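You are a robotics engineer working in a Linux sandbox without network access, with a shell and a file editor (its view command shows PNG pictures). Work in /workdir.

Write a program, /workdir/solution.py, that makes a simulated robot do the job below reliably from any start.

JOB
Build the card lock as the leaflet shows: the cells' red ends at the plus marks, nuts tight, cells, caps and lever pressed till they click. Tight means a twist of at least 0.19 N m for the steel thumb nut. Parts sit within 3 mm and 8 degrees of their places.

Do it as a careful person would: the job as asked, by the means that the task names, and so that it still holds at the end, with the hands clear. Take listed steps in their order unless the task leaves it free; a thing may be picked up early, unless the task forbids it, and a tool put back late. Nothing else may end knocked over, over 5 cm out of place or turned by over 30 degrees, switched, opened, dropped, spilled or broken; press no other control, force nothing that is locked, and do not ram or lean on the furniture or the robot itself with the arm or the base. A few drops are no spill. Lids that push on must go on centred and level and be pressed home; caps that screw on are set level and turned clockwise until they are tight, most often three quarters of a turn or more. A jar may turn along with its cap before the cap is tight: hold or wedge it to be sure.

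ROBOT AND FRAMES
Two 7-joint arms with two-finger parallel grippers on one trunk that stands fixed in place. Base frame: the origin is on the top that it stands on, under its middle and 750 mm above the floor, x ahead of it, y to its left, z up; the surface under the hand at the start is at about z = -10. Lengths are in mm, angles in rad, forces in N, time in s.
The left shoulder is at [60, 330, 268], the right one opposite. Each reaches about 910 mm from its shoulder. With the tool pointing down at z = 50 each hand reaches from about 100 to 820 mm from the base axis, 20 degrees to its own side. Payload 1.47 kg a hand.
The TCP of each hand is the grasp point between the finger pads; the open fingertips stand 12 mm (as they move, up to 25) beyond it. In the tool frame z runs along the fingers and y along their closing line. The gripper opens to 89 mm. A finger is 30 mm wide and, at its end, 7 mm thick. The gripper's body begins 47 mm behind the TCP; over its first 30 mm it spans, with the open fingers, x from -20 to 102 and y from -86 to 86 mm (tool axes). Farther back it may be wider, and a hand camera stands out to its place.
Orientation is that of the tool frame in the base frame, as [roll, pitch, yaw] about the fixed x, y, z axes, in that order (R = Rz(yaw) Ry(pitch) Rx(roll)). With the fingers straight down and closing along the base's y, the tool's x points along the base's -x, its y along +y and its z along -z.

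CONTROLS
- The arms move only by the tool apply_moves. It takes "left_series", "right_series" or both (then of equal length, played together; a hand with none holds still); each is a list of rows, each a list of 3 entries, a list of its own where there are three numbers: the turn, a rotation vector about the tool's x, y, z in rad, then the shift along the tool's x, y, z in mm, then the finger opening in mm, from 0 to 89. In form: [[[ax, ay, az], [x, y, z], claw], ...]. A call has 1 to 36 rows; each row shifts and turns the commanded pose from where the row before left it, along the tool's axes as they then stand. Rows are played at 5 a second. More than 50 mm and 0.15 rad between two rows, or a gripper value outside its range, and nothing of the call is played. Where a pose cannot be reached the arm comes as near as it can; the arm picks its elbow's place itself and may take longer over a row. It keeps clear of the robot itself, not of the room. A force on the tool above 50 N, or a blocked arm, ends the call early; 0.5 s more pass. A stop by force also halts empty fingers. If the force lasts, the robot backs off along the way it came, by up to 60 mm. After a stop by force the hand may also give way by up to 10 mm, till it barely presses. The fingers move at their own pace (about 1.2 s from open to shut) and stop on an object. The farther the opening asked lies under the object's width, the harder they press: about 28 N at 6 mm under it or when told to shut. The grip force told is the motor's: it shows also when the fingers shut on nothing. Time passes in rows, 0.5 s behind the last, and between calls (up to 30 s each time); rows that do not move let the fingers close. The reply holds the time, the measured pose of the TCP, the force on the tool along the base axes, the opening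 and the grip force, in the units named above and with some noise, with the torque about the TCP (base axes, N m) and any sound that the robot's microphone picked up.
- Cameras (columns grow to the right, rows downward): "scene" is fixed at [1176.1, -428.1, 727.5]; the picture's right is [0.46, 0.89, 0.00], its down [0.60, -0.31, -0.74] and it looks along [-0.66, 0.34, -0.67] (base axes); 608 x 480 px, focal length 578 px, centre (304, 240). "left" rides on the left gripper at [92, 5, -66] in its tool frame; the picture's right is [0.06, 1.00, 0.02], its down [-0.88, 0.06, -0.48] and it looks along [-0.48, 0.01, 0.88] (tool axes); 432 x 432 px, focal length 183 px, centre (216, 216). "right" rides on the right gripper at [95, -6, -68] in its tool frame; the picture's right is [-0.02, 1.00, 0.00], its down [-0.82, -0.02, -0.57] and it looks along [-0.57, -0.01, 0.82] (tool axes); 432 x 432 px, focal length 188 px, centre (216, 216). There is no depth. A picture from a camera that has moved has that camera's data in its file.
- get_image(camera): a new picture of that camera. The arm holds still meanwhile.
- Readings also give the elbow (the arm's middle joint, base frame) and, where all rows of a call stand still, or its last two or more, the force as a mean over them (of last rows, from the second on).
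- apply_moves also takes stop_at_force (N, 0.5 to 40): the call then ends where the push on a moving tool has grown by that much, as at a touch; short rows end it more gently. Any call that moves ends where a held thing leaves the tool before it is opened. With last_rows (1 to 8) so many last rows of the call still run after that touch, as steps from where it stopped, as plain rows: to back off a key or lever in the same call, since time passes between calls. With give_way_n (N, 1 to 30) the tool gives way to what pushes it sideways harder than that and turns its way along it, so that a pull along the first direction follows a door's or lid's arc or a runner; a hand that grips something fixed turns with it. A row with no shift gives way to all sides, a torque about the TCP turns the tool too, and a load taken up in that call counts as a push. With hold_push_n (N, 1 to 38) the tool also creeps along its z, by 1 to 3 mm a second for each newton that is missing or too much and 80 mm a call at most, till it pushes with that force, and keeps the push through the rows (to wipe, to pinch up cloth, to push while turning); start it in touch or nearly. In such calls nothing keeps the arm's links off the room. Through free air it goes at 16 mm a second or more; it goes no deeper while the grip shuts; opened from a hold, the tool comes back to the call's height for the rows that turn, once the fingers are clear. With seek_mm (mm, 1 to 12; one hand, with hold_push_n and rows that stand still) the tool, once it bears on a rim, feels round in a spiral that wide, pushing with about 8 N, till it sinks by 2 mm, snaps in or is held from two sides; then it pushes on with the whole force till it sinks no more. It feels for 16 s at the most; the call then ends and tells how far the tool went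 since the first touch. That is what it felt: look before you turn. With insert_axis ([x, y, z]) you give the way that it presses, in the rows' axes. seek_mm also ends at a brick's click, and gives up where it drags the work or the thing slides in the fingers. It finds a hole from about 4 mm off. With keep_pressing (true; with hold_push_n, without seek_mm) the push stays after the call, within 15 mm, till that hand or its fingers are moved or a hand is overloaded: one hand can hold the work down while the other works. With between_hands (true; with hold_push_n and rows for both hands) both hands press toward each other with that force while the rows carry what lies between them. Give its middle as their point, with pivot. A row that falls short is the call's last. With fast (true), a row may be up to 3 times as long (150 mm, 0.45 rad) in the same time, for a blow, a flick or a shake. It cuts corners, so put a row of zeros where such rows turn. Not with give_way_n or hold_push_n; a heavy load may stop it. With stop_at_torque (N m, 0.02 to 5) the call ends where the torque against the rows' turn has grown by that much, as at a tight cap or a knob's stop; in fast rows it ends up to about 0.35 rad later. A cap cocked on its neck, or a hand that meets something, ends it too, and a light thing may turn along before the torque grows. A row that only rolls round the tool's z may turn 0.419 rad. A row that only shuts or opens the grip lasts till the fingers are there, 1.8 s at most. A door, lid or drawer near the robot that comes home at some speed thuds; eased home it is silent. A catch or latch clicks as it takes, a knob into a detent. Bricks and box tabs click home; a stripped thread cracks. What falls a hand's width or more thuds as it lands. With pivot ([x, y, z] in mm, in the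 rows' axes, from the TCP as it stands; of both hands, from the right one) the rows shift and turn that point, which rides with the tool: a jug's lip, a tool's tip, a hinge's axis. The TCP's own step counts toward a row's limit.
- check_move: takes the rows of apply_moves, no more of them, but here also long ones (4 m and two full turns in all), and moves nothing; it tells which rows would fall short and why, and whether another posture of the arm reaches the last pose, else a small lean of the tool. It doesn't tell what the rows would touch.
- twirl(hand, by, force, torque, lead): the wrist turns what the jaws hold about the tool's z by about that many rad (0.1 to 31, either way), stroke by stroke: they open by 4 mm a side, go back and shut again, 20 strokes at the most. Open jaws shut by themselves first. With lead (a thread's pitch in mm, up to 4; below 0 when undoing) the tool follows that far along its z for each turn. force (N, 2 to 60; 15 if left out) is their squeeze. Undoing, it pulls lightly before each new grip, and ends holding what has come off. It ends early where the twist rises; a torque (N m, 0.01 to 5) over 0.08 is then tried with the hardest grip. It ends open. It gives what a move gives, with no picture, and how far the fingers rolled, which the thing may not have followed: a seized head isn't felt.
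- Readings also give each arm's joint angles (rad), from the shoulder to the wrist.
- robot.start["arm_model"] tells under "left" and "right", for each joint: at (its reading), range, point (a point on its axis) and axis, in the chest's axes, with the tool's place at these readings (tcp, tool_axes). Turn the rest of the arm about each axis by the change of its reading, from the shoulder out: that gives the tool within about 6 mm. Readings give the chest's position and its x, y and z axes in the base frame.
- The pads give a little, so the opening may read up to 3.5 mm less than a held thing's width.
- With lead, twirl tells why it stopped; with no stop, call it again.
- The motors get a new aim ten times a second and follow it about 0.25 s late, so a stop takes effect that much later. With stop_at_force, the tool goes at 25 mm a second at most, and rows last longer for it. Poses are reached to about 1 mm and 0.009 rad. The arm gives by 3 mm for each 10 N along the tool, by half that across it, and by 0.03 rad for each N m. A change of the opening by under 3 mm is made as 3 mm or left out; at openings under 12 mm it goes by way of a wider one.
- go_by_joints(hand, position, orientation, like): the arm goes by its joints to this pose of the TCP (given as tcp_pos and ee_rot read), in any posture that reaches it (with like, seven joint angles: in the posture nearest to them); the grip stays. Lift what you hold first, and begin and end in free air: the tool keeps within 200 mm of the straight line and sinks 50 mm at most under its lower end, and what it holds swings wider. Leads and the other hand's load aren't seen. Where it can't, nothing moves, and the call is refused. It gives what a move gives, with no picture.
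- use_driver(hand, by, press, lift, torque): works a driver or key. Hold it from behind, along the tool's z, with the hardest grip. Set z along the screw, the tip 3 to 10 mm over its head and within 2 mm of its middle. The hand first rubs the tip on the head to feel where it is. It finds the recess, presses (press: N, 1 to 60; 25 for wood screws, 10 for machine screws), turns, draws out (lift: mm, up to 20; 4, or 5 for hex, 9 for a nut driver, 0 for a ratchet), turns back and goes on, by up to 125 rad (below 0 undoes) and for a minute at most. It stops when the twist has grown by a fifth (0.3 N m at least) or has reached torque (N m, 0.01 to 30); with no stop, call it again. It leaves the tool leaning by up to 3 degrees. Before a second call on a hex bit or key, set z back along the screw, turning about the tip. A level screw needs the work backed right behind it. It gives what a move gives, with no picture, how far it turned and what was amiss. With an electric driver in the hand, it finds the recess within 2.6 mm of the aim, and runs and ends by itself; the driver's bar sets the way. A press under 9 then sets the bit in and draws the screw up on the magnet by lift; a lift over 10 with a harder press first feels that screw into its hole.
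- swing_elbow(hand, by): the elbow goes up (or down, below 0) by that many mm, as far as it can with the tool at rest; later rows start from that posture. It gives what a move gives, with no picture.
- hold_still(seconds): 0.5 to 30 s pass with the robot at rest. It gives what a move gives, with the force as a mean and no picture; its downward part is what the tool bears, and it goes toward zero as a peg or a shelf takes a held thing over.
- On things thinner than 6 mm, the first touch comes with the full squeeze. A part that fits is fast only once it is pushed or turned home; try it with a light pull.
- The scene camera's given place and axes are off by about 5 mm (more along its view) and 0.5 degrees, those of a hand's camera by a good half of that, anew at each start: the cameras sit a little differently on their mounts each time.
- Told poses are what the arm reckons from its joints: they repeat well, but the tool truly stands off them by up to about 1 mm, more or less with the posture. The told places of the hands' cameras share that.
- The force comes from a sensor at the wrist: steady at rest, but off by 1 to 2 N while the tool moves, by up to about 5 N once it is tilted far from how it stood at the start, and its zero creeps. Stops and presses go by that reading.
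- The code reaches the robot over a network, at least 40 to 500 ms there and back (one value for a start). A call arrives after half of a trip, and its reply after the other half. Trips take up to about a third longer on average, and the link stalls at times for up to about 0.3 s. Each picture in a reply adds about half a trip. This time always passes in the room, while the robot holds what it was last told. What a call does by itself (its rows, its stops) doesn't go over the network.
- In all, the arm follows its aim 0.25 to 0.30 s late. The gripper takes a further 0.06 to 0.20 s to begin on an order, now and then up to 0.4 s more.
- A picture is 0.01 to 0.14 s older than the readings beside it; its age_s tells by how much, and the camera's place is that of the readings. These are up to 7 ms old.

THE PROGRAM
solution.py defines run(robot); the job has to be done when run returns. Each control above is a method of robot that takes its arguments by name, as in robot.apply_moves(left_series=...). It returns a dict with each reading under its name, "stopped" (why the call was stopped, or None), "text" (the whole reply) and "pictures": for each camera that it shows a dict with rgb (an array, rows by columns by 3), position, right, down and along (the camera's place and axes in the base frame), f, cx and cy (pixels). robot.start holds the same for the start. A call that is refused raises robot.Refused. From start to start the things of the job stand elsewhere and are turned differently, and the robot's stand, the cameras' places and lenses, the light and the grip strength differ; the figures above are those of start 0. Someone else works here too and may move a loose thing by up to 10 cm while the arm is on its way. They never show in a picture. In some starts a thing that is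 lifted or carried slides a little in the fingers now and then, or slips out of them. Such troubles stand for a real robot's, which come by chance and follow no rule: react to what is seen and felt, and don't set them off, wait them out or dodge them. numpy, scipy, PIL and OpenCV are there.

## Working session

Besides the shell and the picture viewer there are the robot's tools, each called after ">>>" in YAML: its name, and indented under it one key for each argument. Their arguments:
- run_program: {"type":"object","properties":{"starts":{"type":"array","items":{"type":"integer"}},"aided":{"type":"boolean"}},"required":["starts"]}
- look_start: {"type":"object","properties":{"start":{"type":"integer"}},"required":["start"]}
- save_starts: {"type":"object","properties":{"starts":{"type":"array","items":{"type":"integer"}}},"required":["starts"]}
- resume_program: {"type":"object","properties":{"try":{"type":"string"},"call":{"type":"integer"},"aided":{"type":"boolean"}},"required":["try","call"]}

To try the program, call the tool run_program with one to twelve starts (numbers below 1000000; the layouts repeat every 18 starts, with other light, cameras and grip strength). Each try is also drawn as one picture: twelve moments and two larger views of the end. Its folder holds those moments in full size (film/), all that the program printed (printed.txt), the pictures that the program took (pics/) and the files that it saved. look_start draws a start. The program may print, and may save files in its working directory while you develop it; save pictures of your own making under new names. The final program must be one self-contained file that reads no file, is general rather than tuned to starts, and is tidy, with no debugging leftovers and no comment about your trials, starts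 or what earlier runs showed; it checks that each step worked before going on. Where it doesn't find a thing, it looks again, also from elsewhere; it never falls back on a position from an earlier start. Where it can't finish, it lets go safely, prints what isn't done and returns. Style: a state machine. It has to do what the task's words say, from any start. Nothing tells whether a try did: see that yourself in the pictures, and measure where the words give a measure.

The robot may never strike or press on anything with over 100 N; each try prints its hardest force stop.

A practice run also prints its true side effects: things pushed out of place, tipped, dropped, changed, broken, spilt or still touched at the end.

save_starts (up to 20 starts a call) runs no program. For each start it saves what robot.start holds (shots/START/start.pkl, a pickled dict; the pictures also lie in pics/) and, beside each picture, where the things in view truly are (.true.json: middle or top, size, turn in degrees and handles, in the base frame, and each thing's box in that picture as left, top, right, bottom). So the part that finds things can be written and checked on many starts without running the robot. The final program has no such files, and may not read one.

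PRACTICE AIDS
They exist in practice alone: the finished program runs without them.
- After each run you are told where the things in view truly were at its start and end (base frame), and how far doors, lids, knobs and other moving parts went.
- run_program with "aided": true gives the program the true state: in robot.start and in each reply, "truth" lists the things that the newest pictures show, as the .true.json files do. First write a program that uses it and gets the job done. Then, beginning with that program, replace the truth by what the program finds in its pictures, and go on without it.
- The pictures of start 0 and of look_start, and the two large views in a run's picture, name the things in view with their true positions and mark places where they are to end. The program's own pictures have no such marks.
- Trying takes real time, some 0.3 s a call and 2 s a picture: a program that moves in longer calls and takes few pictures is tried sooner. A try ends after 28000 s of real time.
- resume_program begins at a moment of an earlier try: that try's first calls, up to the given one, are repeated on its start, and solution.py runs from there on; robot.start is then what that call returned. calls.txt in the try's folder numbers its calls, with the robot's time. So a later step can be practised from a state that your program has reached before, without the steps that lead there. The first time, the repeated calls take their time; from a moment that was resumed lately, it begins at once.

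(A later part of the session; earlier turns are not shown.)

View /workdir/v/a.png

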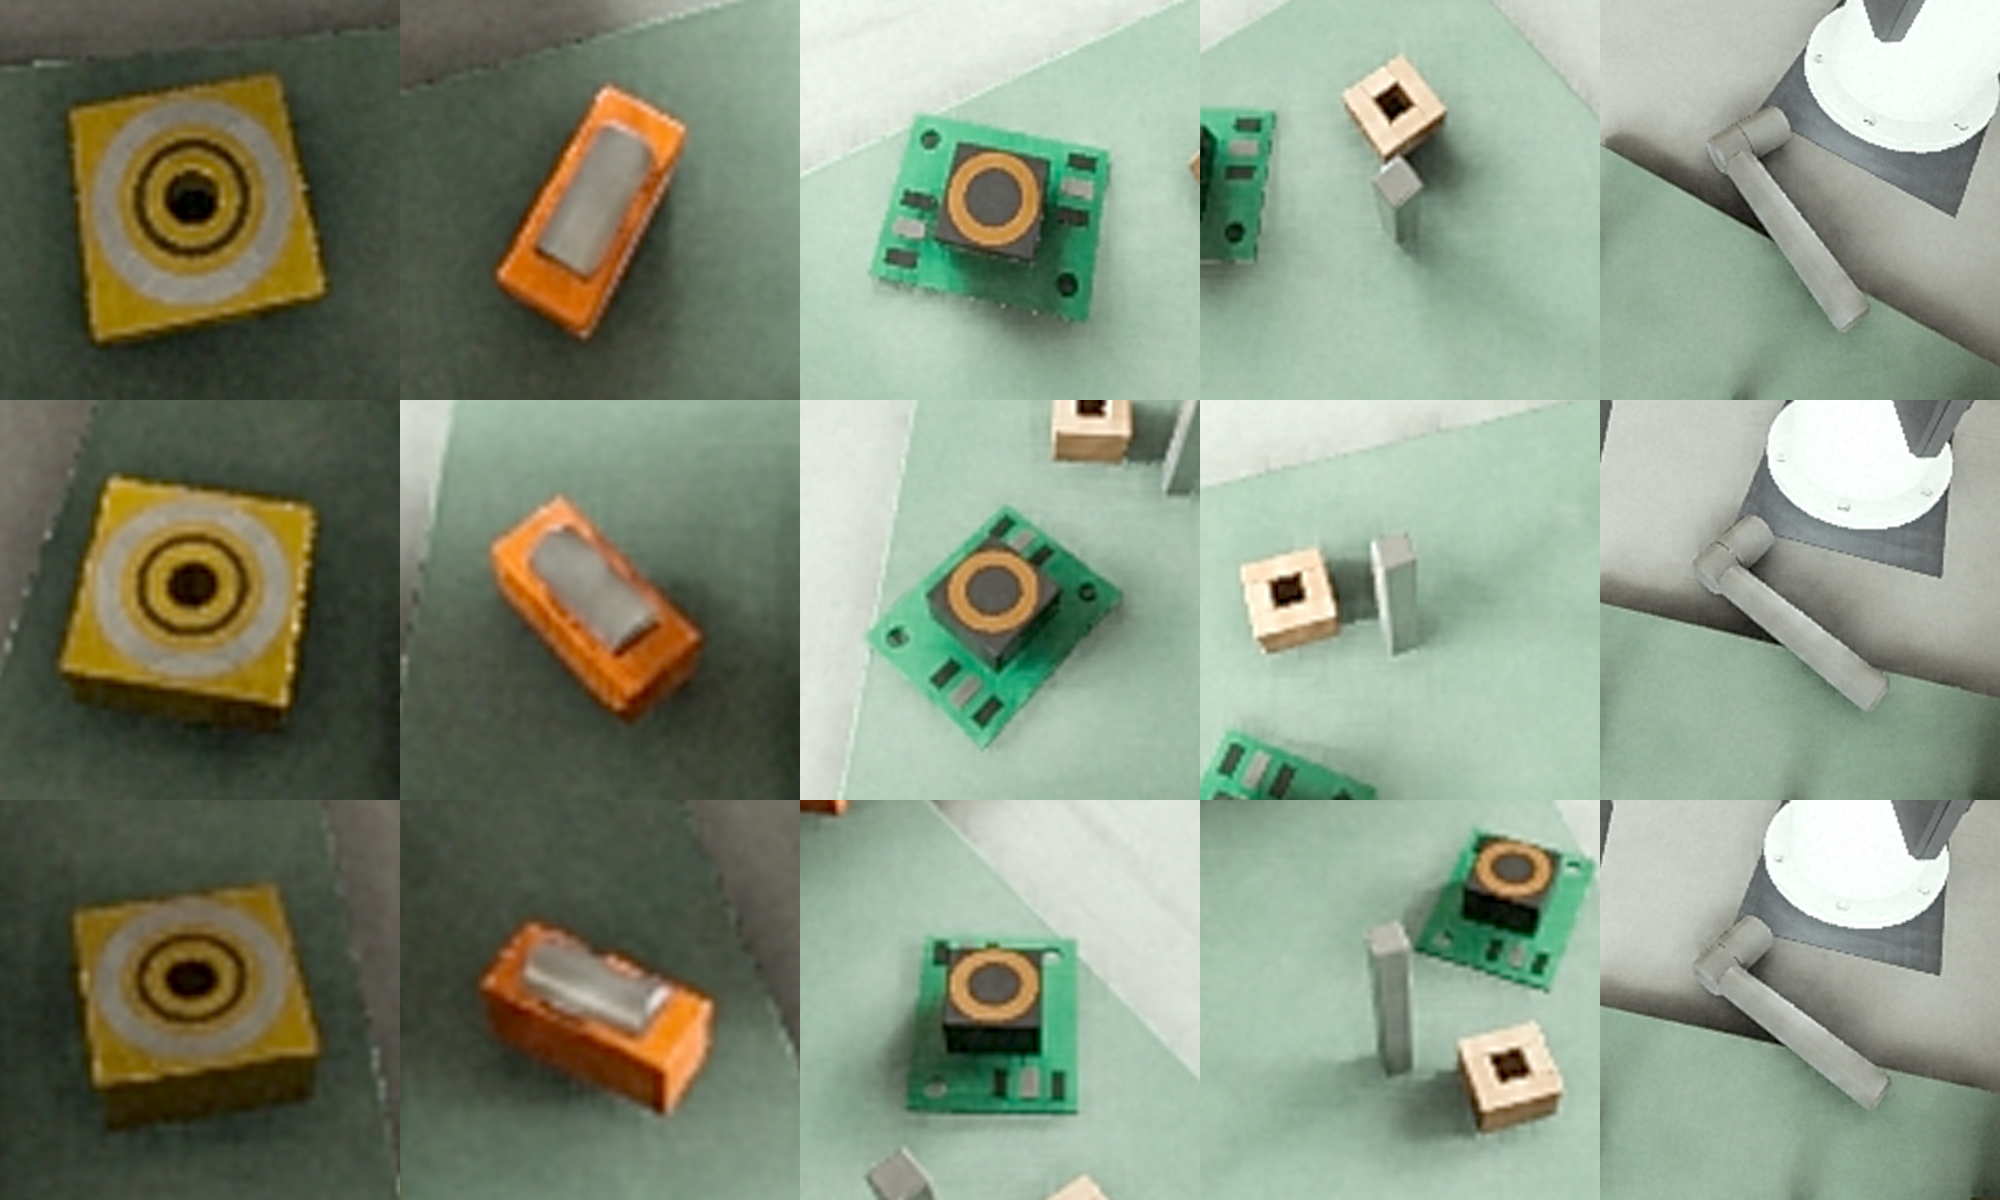

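View /workdir/v/b.png

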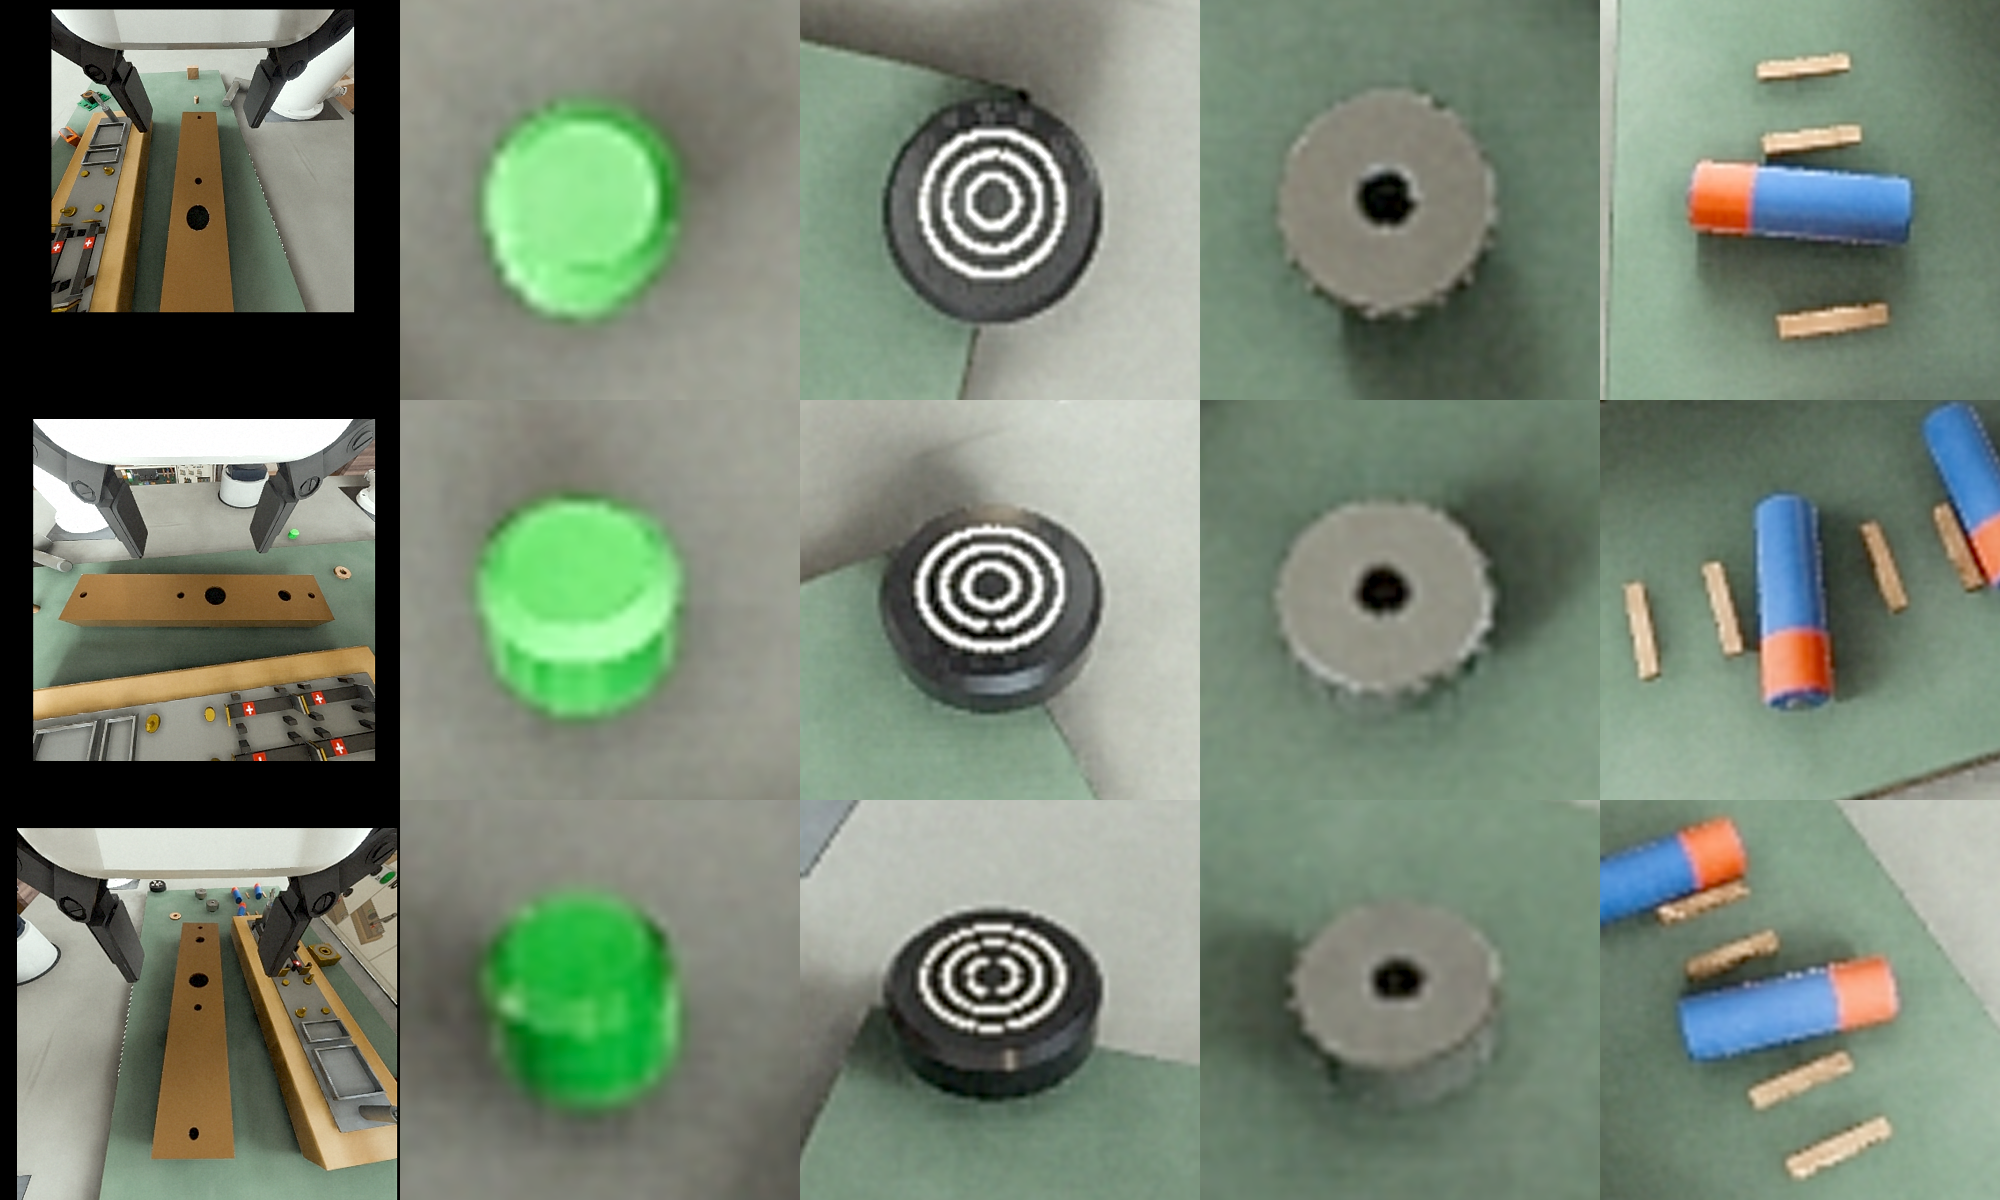

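View /workdir/v/c.png

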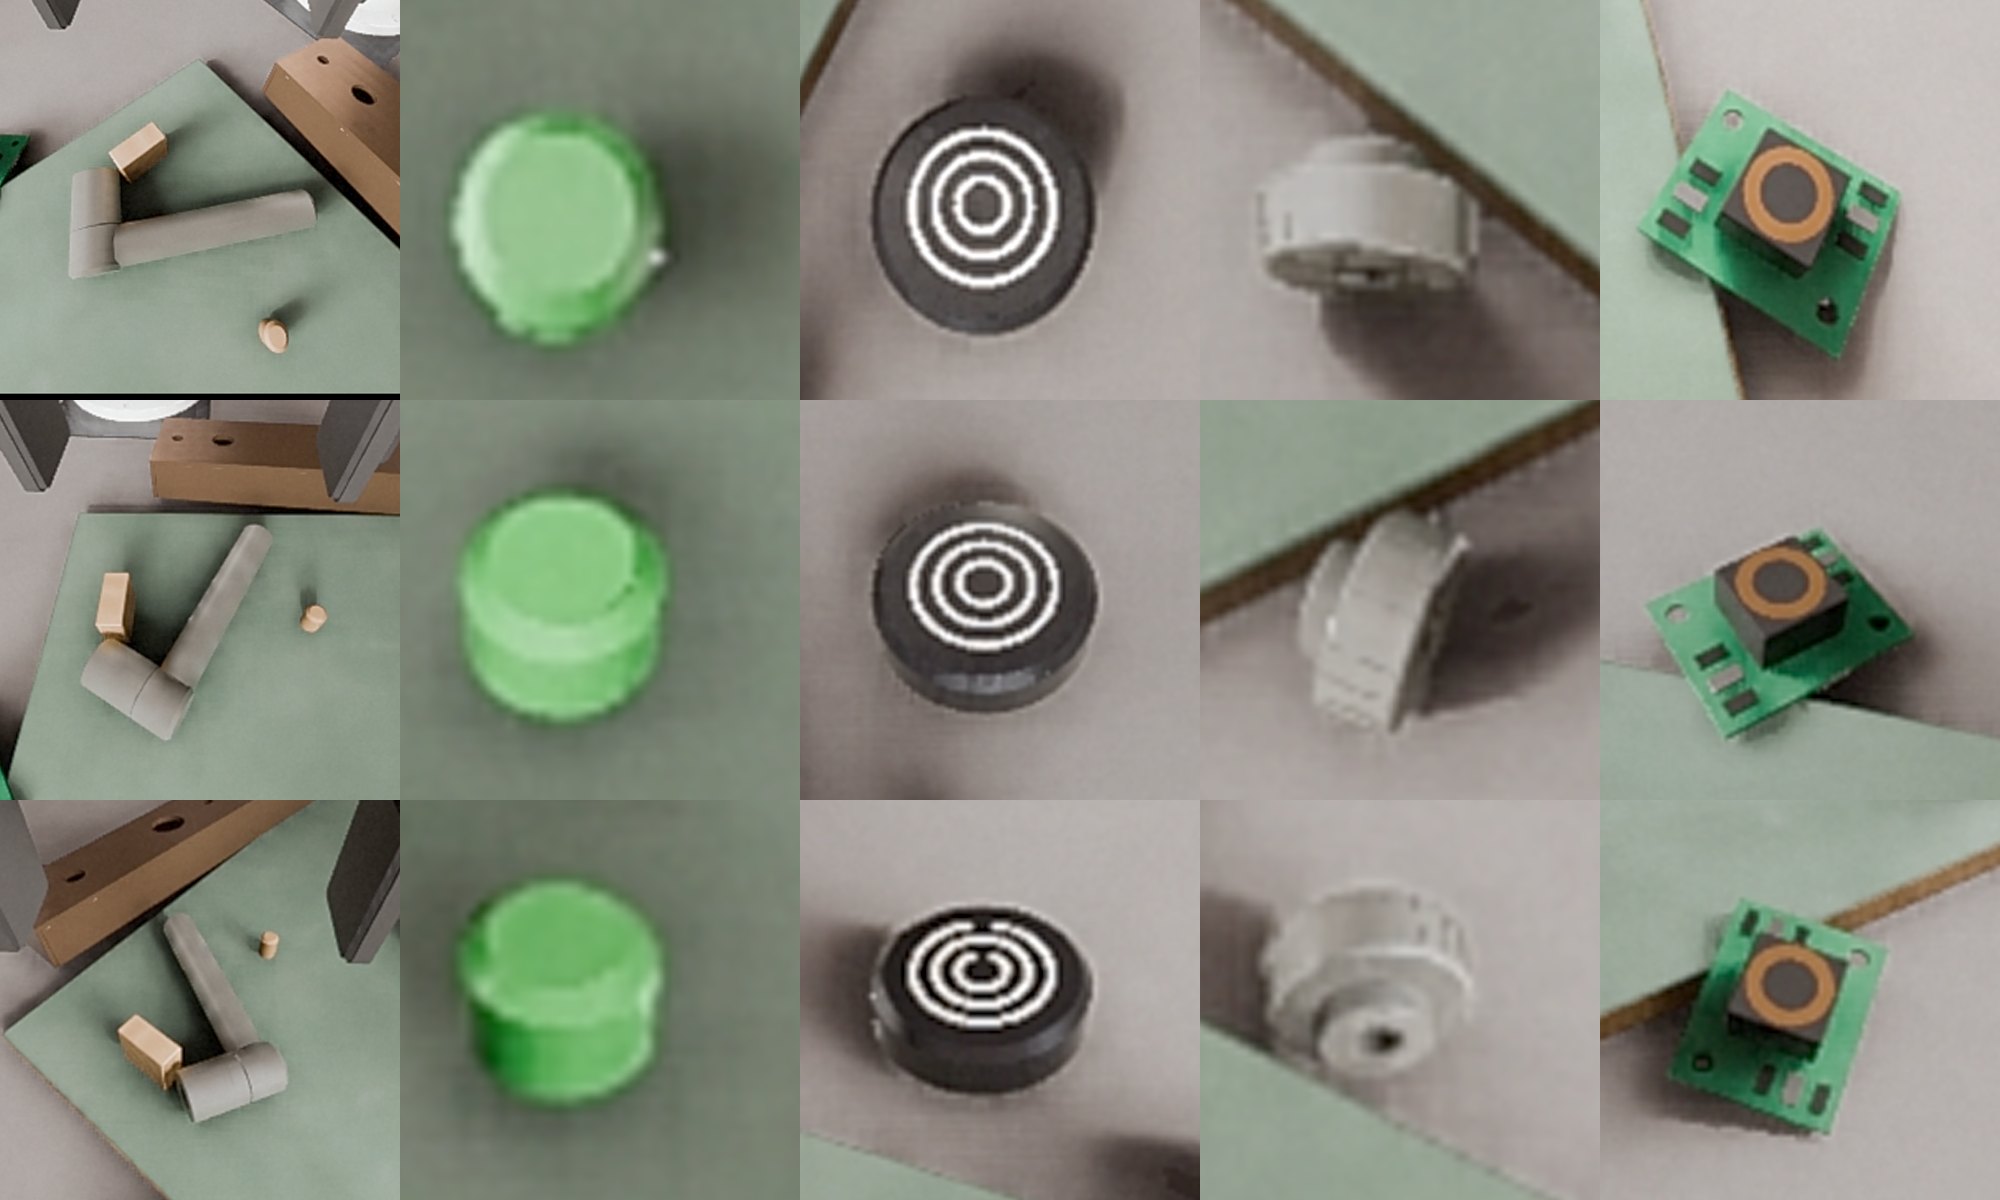

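```bash
cd /workdir; cat > ba.py <<'E'
import sys,pickle,numpy as np,cv2
from scipy.optimize import least_squares
from scipy.spatial.transform import Rotation as Ro
np.set_printoptions(precision=3,suppress=True,linewidth=200)
def Rz(a): return Ro.from_rotvec([0,0,a]).as_matrix()
def proj(c,P,x=np.zeros(11)):
    C=np.c_[c['right'],c['down'],c['along']]
    d=((P-c['position'])@C-x[:3])@Ro.from_rotvec(x[3:6]/100).as_matrix()
    u=d[...,:2]/d[...,2:]; r2=(u**2).sum(-1,keepdims=True)
    return u*(1+x[7]/100*r2+x[10]/100*r2**2)*c['f']*(1+x[6]/100)+[c['cx']+x[8],c['cy']+x[9]]
def marks(im):
    f=im.astype(np.float32); red=(f[...,0]>1.9*f[...,1]+10)&(f[...,0]>1.8*f[...,2]+10)&(f[...,2]>0.7*f[...,1]-3)
    red=cv2.morphologyEx(red.astype(np.uint8),cv2.MORPH_CLOSE,np.ones((3,3)))
    n,lab,st,ce=cv2.connectedComponentsWithStats(red); out=[]
    for i in range(1,n):
        if st[i,4]<12: continue
        m=np.zeros(red.shape,np.uint8); cv2.fillConvexPoly(m,cv2.convexHull(cv2.findNonZero((lab==i).astype(np.uint8))),1)
        m=cv2.erode(m,np.ones((3,3)))
        g=f[...,1]*m
        if g.max()<120: continue
        w=np.clip(g-0.35*g.max(),0,None); ys,xs=np.nonzero(w); out.append([np.average(xs,weights=w[ys,xs]),np.average(ys,weights=w[ys,xs])])
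    return np.array(out).reshape(-1,2)
for run in sys.argv[1:]:
    L=pickle.load(open(run+'/log.pkl','rb'))
    ch=[t for t in L[0]['truth'] if t['name']=='lock chassis'][0]; s=ch['size'][0]/320
    C=np.array(ch['centre']);C[2]=ch['foot_top_z'][0];R=Rz(np.radians(ch['yaw']))
    P=np.array([[x,y,27] for x in(-75,-20) for y in(-14,14)])*s@R.T+C
    x=np.zeros(11)
    M=[marks(c['rgb']) for c in L]
    for thr in (14,6,2.5):
        obs=[]
        for c,m in zip(L,M):
            if c['tag']!='chassis' or not len(m): continue
            for j,u in enumerate(proj(c,P,x)):
                d=np.linalg.norm(m-u,axis=1)
                if d.min()<thr: obs.append((c,j,m[d.argmin()]))
        for free in ([0,1,2,3,4,5],[0,1,2,3,4,5,6],[0,1,2,3,4,5,7],[0,1,2,3,4,5,6,7],list(range(10))):
            def un(v):
                x=np.zeros(11);x[8:10]=-0.5;x[free]=v[12:];return v[:12].reshape(4,3),x
            def res(v):
                P,x=un(v); return np.concatenate([proj(c,P[j],x)-u for c,j,u in obs])
            r=least_squares(res,np.r_[P.ravel(),x[free]],loss='soft_l1',f_scale=0.5); P,x=un(r.x)
            if thr<3: print(len(obs),x,np.sqrt((r.fun**2).mean()).round(3))
    print((P-C)@R/s)
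    print(r.fun.reshape(-1,2)[:32].T)
E
python3 ba.py runs/008_start2 runs/008_start13
```

```text
73 [-2.314  1.416  0.867  0.474  0.405  0.172  0.     0.    -0.5   -0.5    0.   ] 0.232
73 [-2.308  1.465  1.088  0.472  0.408  0.173 -0.281  0.    -0.5   -0.5    0.   ] 0.229
73 [-2.32   1.295  1.08   0.434  0.413  0.177  0.    -0.134 -0.5   -0.5    0.   ] 0.227
73 [-2.319  1.344  1.293  0.432  0.418  0.179 -0.275 -0.129 -0.5   -0.5    0.   ] 0.224
73 [-2.387  1.29   1.36   0.641  0.318  0.174 -0.258 -0.062 -0.786 -0.911  0.   ] 0.214
[[-87.324 -13.302  35.334]
 [-87.394  13.799  35.237]
 [-31.149 -13.036  35.411]
 [-31.255  14.05   35.37 ]]
[[ 0.029 -0.137  0.006  0.059  0.221  0.01   0.218  0.022 -0.115 -0.081  0.25   0.214  0.41   0.189 -0.055 -0.033  0.133 -0.037  0.074  0.094  0.08  -0.051 -0.085  0.002  0.27  -0.169 -0.118  0.093
   0.246  0.1   -0.075  0.04 ]
 [-0.026 -0.065 -0.053  0.044 -0.218 -0.207 -0.139 -0.163 -0.007  0.016  0.193  0.114  0.076  0.151 -0.104  0.051  0.042 -0.124  0.262  0.224  0.099 -0.003 -0.078  0.097 -0.034 -0.194 -0.024 -0.118
  -0.175 -0.129  0.08   0.101]]
45 [-3.782  0.052  0.967 -0.274 -0.263  0.562  0.     0.    -0.5   -0.5    0.   ] 0.682
45 [-3.779  0.013  0.961 -0.281 -0.265  0.562  0.039  0.    -0.5   -0.5    0.   ] 0.681
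45 [-3.719  0.44   0.135 -0.166 -0.286  0.552  0.     0.925 -0.5   -0.5    0.   ] 0.659
45 [-3.619 -0.161 -0.77  -0.238 -0.359  0.561  0.964  1.785 -0.5   -0.5    0.   ] 0.625
45 [-3.494 -2.561 -0.029  1.954 -0.393  0.693  2.1    4.596 -0.307 -6.572  0.   ] 0.514
[[-87.35  -13.789  31.477]
 [-87.235  13.098  31.73 ]
 [-31.533 -13.261  32.436]
 [-31.587  14.032  32.154]]
[[ 0.328  0.517  0.485  0.782 -0.537 -0.059  0.258  0.181  0.316  0.442  0.699 -0.268 -0.805  0.248  0.269 -0.905 -0.84  -0.476 -0.015  0.085 -0.037  0.209 -0.103 -0.345  0.121  0.104 -0.045  0.168
   0.244  0.145 -0.557 -0.132]
 [ 0.023 -0.62  -0.111  0.314  0.512  0.117  0.112 -0.332 -0.44   0.258  0.41  -0.008  0.367  0.004 -0.142 -0.081  0.061 -0.029 -0.079  0.565 -1.206 -0.244 -0.096  0.036  0.915  0.682 -0.009  0.219
   0.072 -0.222 -0.013 -0.31 ]]
```

```bash
cd /workdir; cat > ortho0.py <<'E'
import sys,pickle,numpy as np,cv2
sys.argv=sys.argv[:1]
from ba import *
L=pickle.load(open('runs/008_start2/log.pkl','rb'))
x=np.array([-2.314,1.416,0.867,0.474,0.405,0.172,0,0,-.5,-.5,0]); s=312/320
C=np.array([401,-107,11.]);R=Rz(np.radians(-86.75)); C=C+R@[0,0.6,0]
def ortho(c,x0,x1,y0,y1,z,k=9,plane='z'):
    X,Y=np.meshgrid(np.arange(x0,x1,1/k),np.arange(y1,y0,-1/k))
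    P=np.stack([X,Y,X*0+z] if plane=='z' else [X,X*0+z,Y],-1)*s@R.T+C
    im=cv2.remap(c['rgb'][...,::-1],proj(c,P,x).astype(np.float32),None,cv2.INTER_CUBIC); im=(255*(im/255.)**.7).astype(np.uint8)
    for a in range(-200,200,10):
        for b in range(-100,100,10):
            cv2.circle(im,(int((a-x0)*k),int((y1-b)*k)),1,(255,255,0),-1)
        cv2.putText(im,str(a),(int((a-x0)*k)-10,12),0,.4,(0,0,255)); cv2.putText(im,str(a),(0,int((y1-a)*k)+4),0,.4,(0,0,255))
    return im
cv2.imwrite('v/a.png',np.vstack([ortho(L[16],-165,15,-33,48,34),ortho(L[19],-15,165,-33,48,34)]))
cv2.imwrite('v/b.png',np.vstack([ortho(L[20],-165,15,20,85,0,plane='y'),ortho(L[22],-15,165,20,85,0,plane='y')]))
E
python3 ortho0.py
```

```text
(no output)
```

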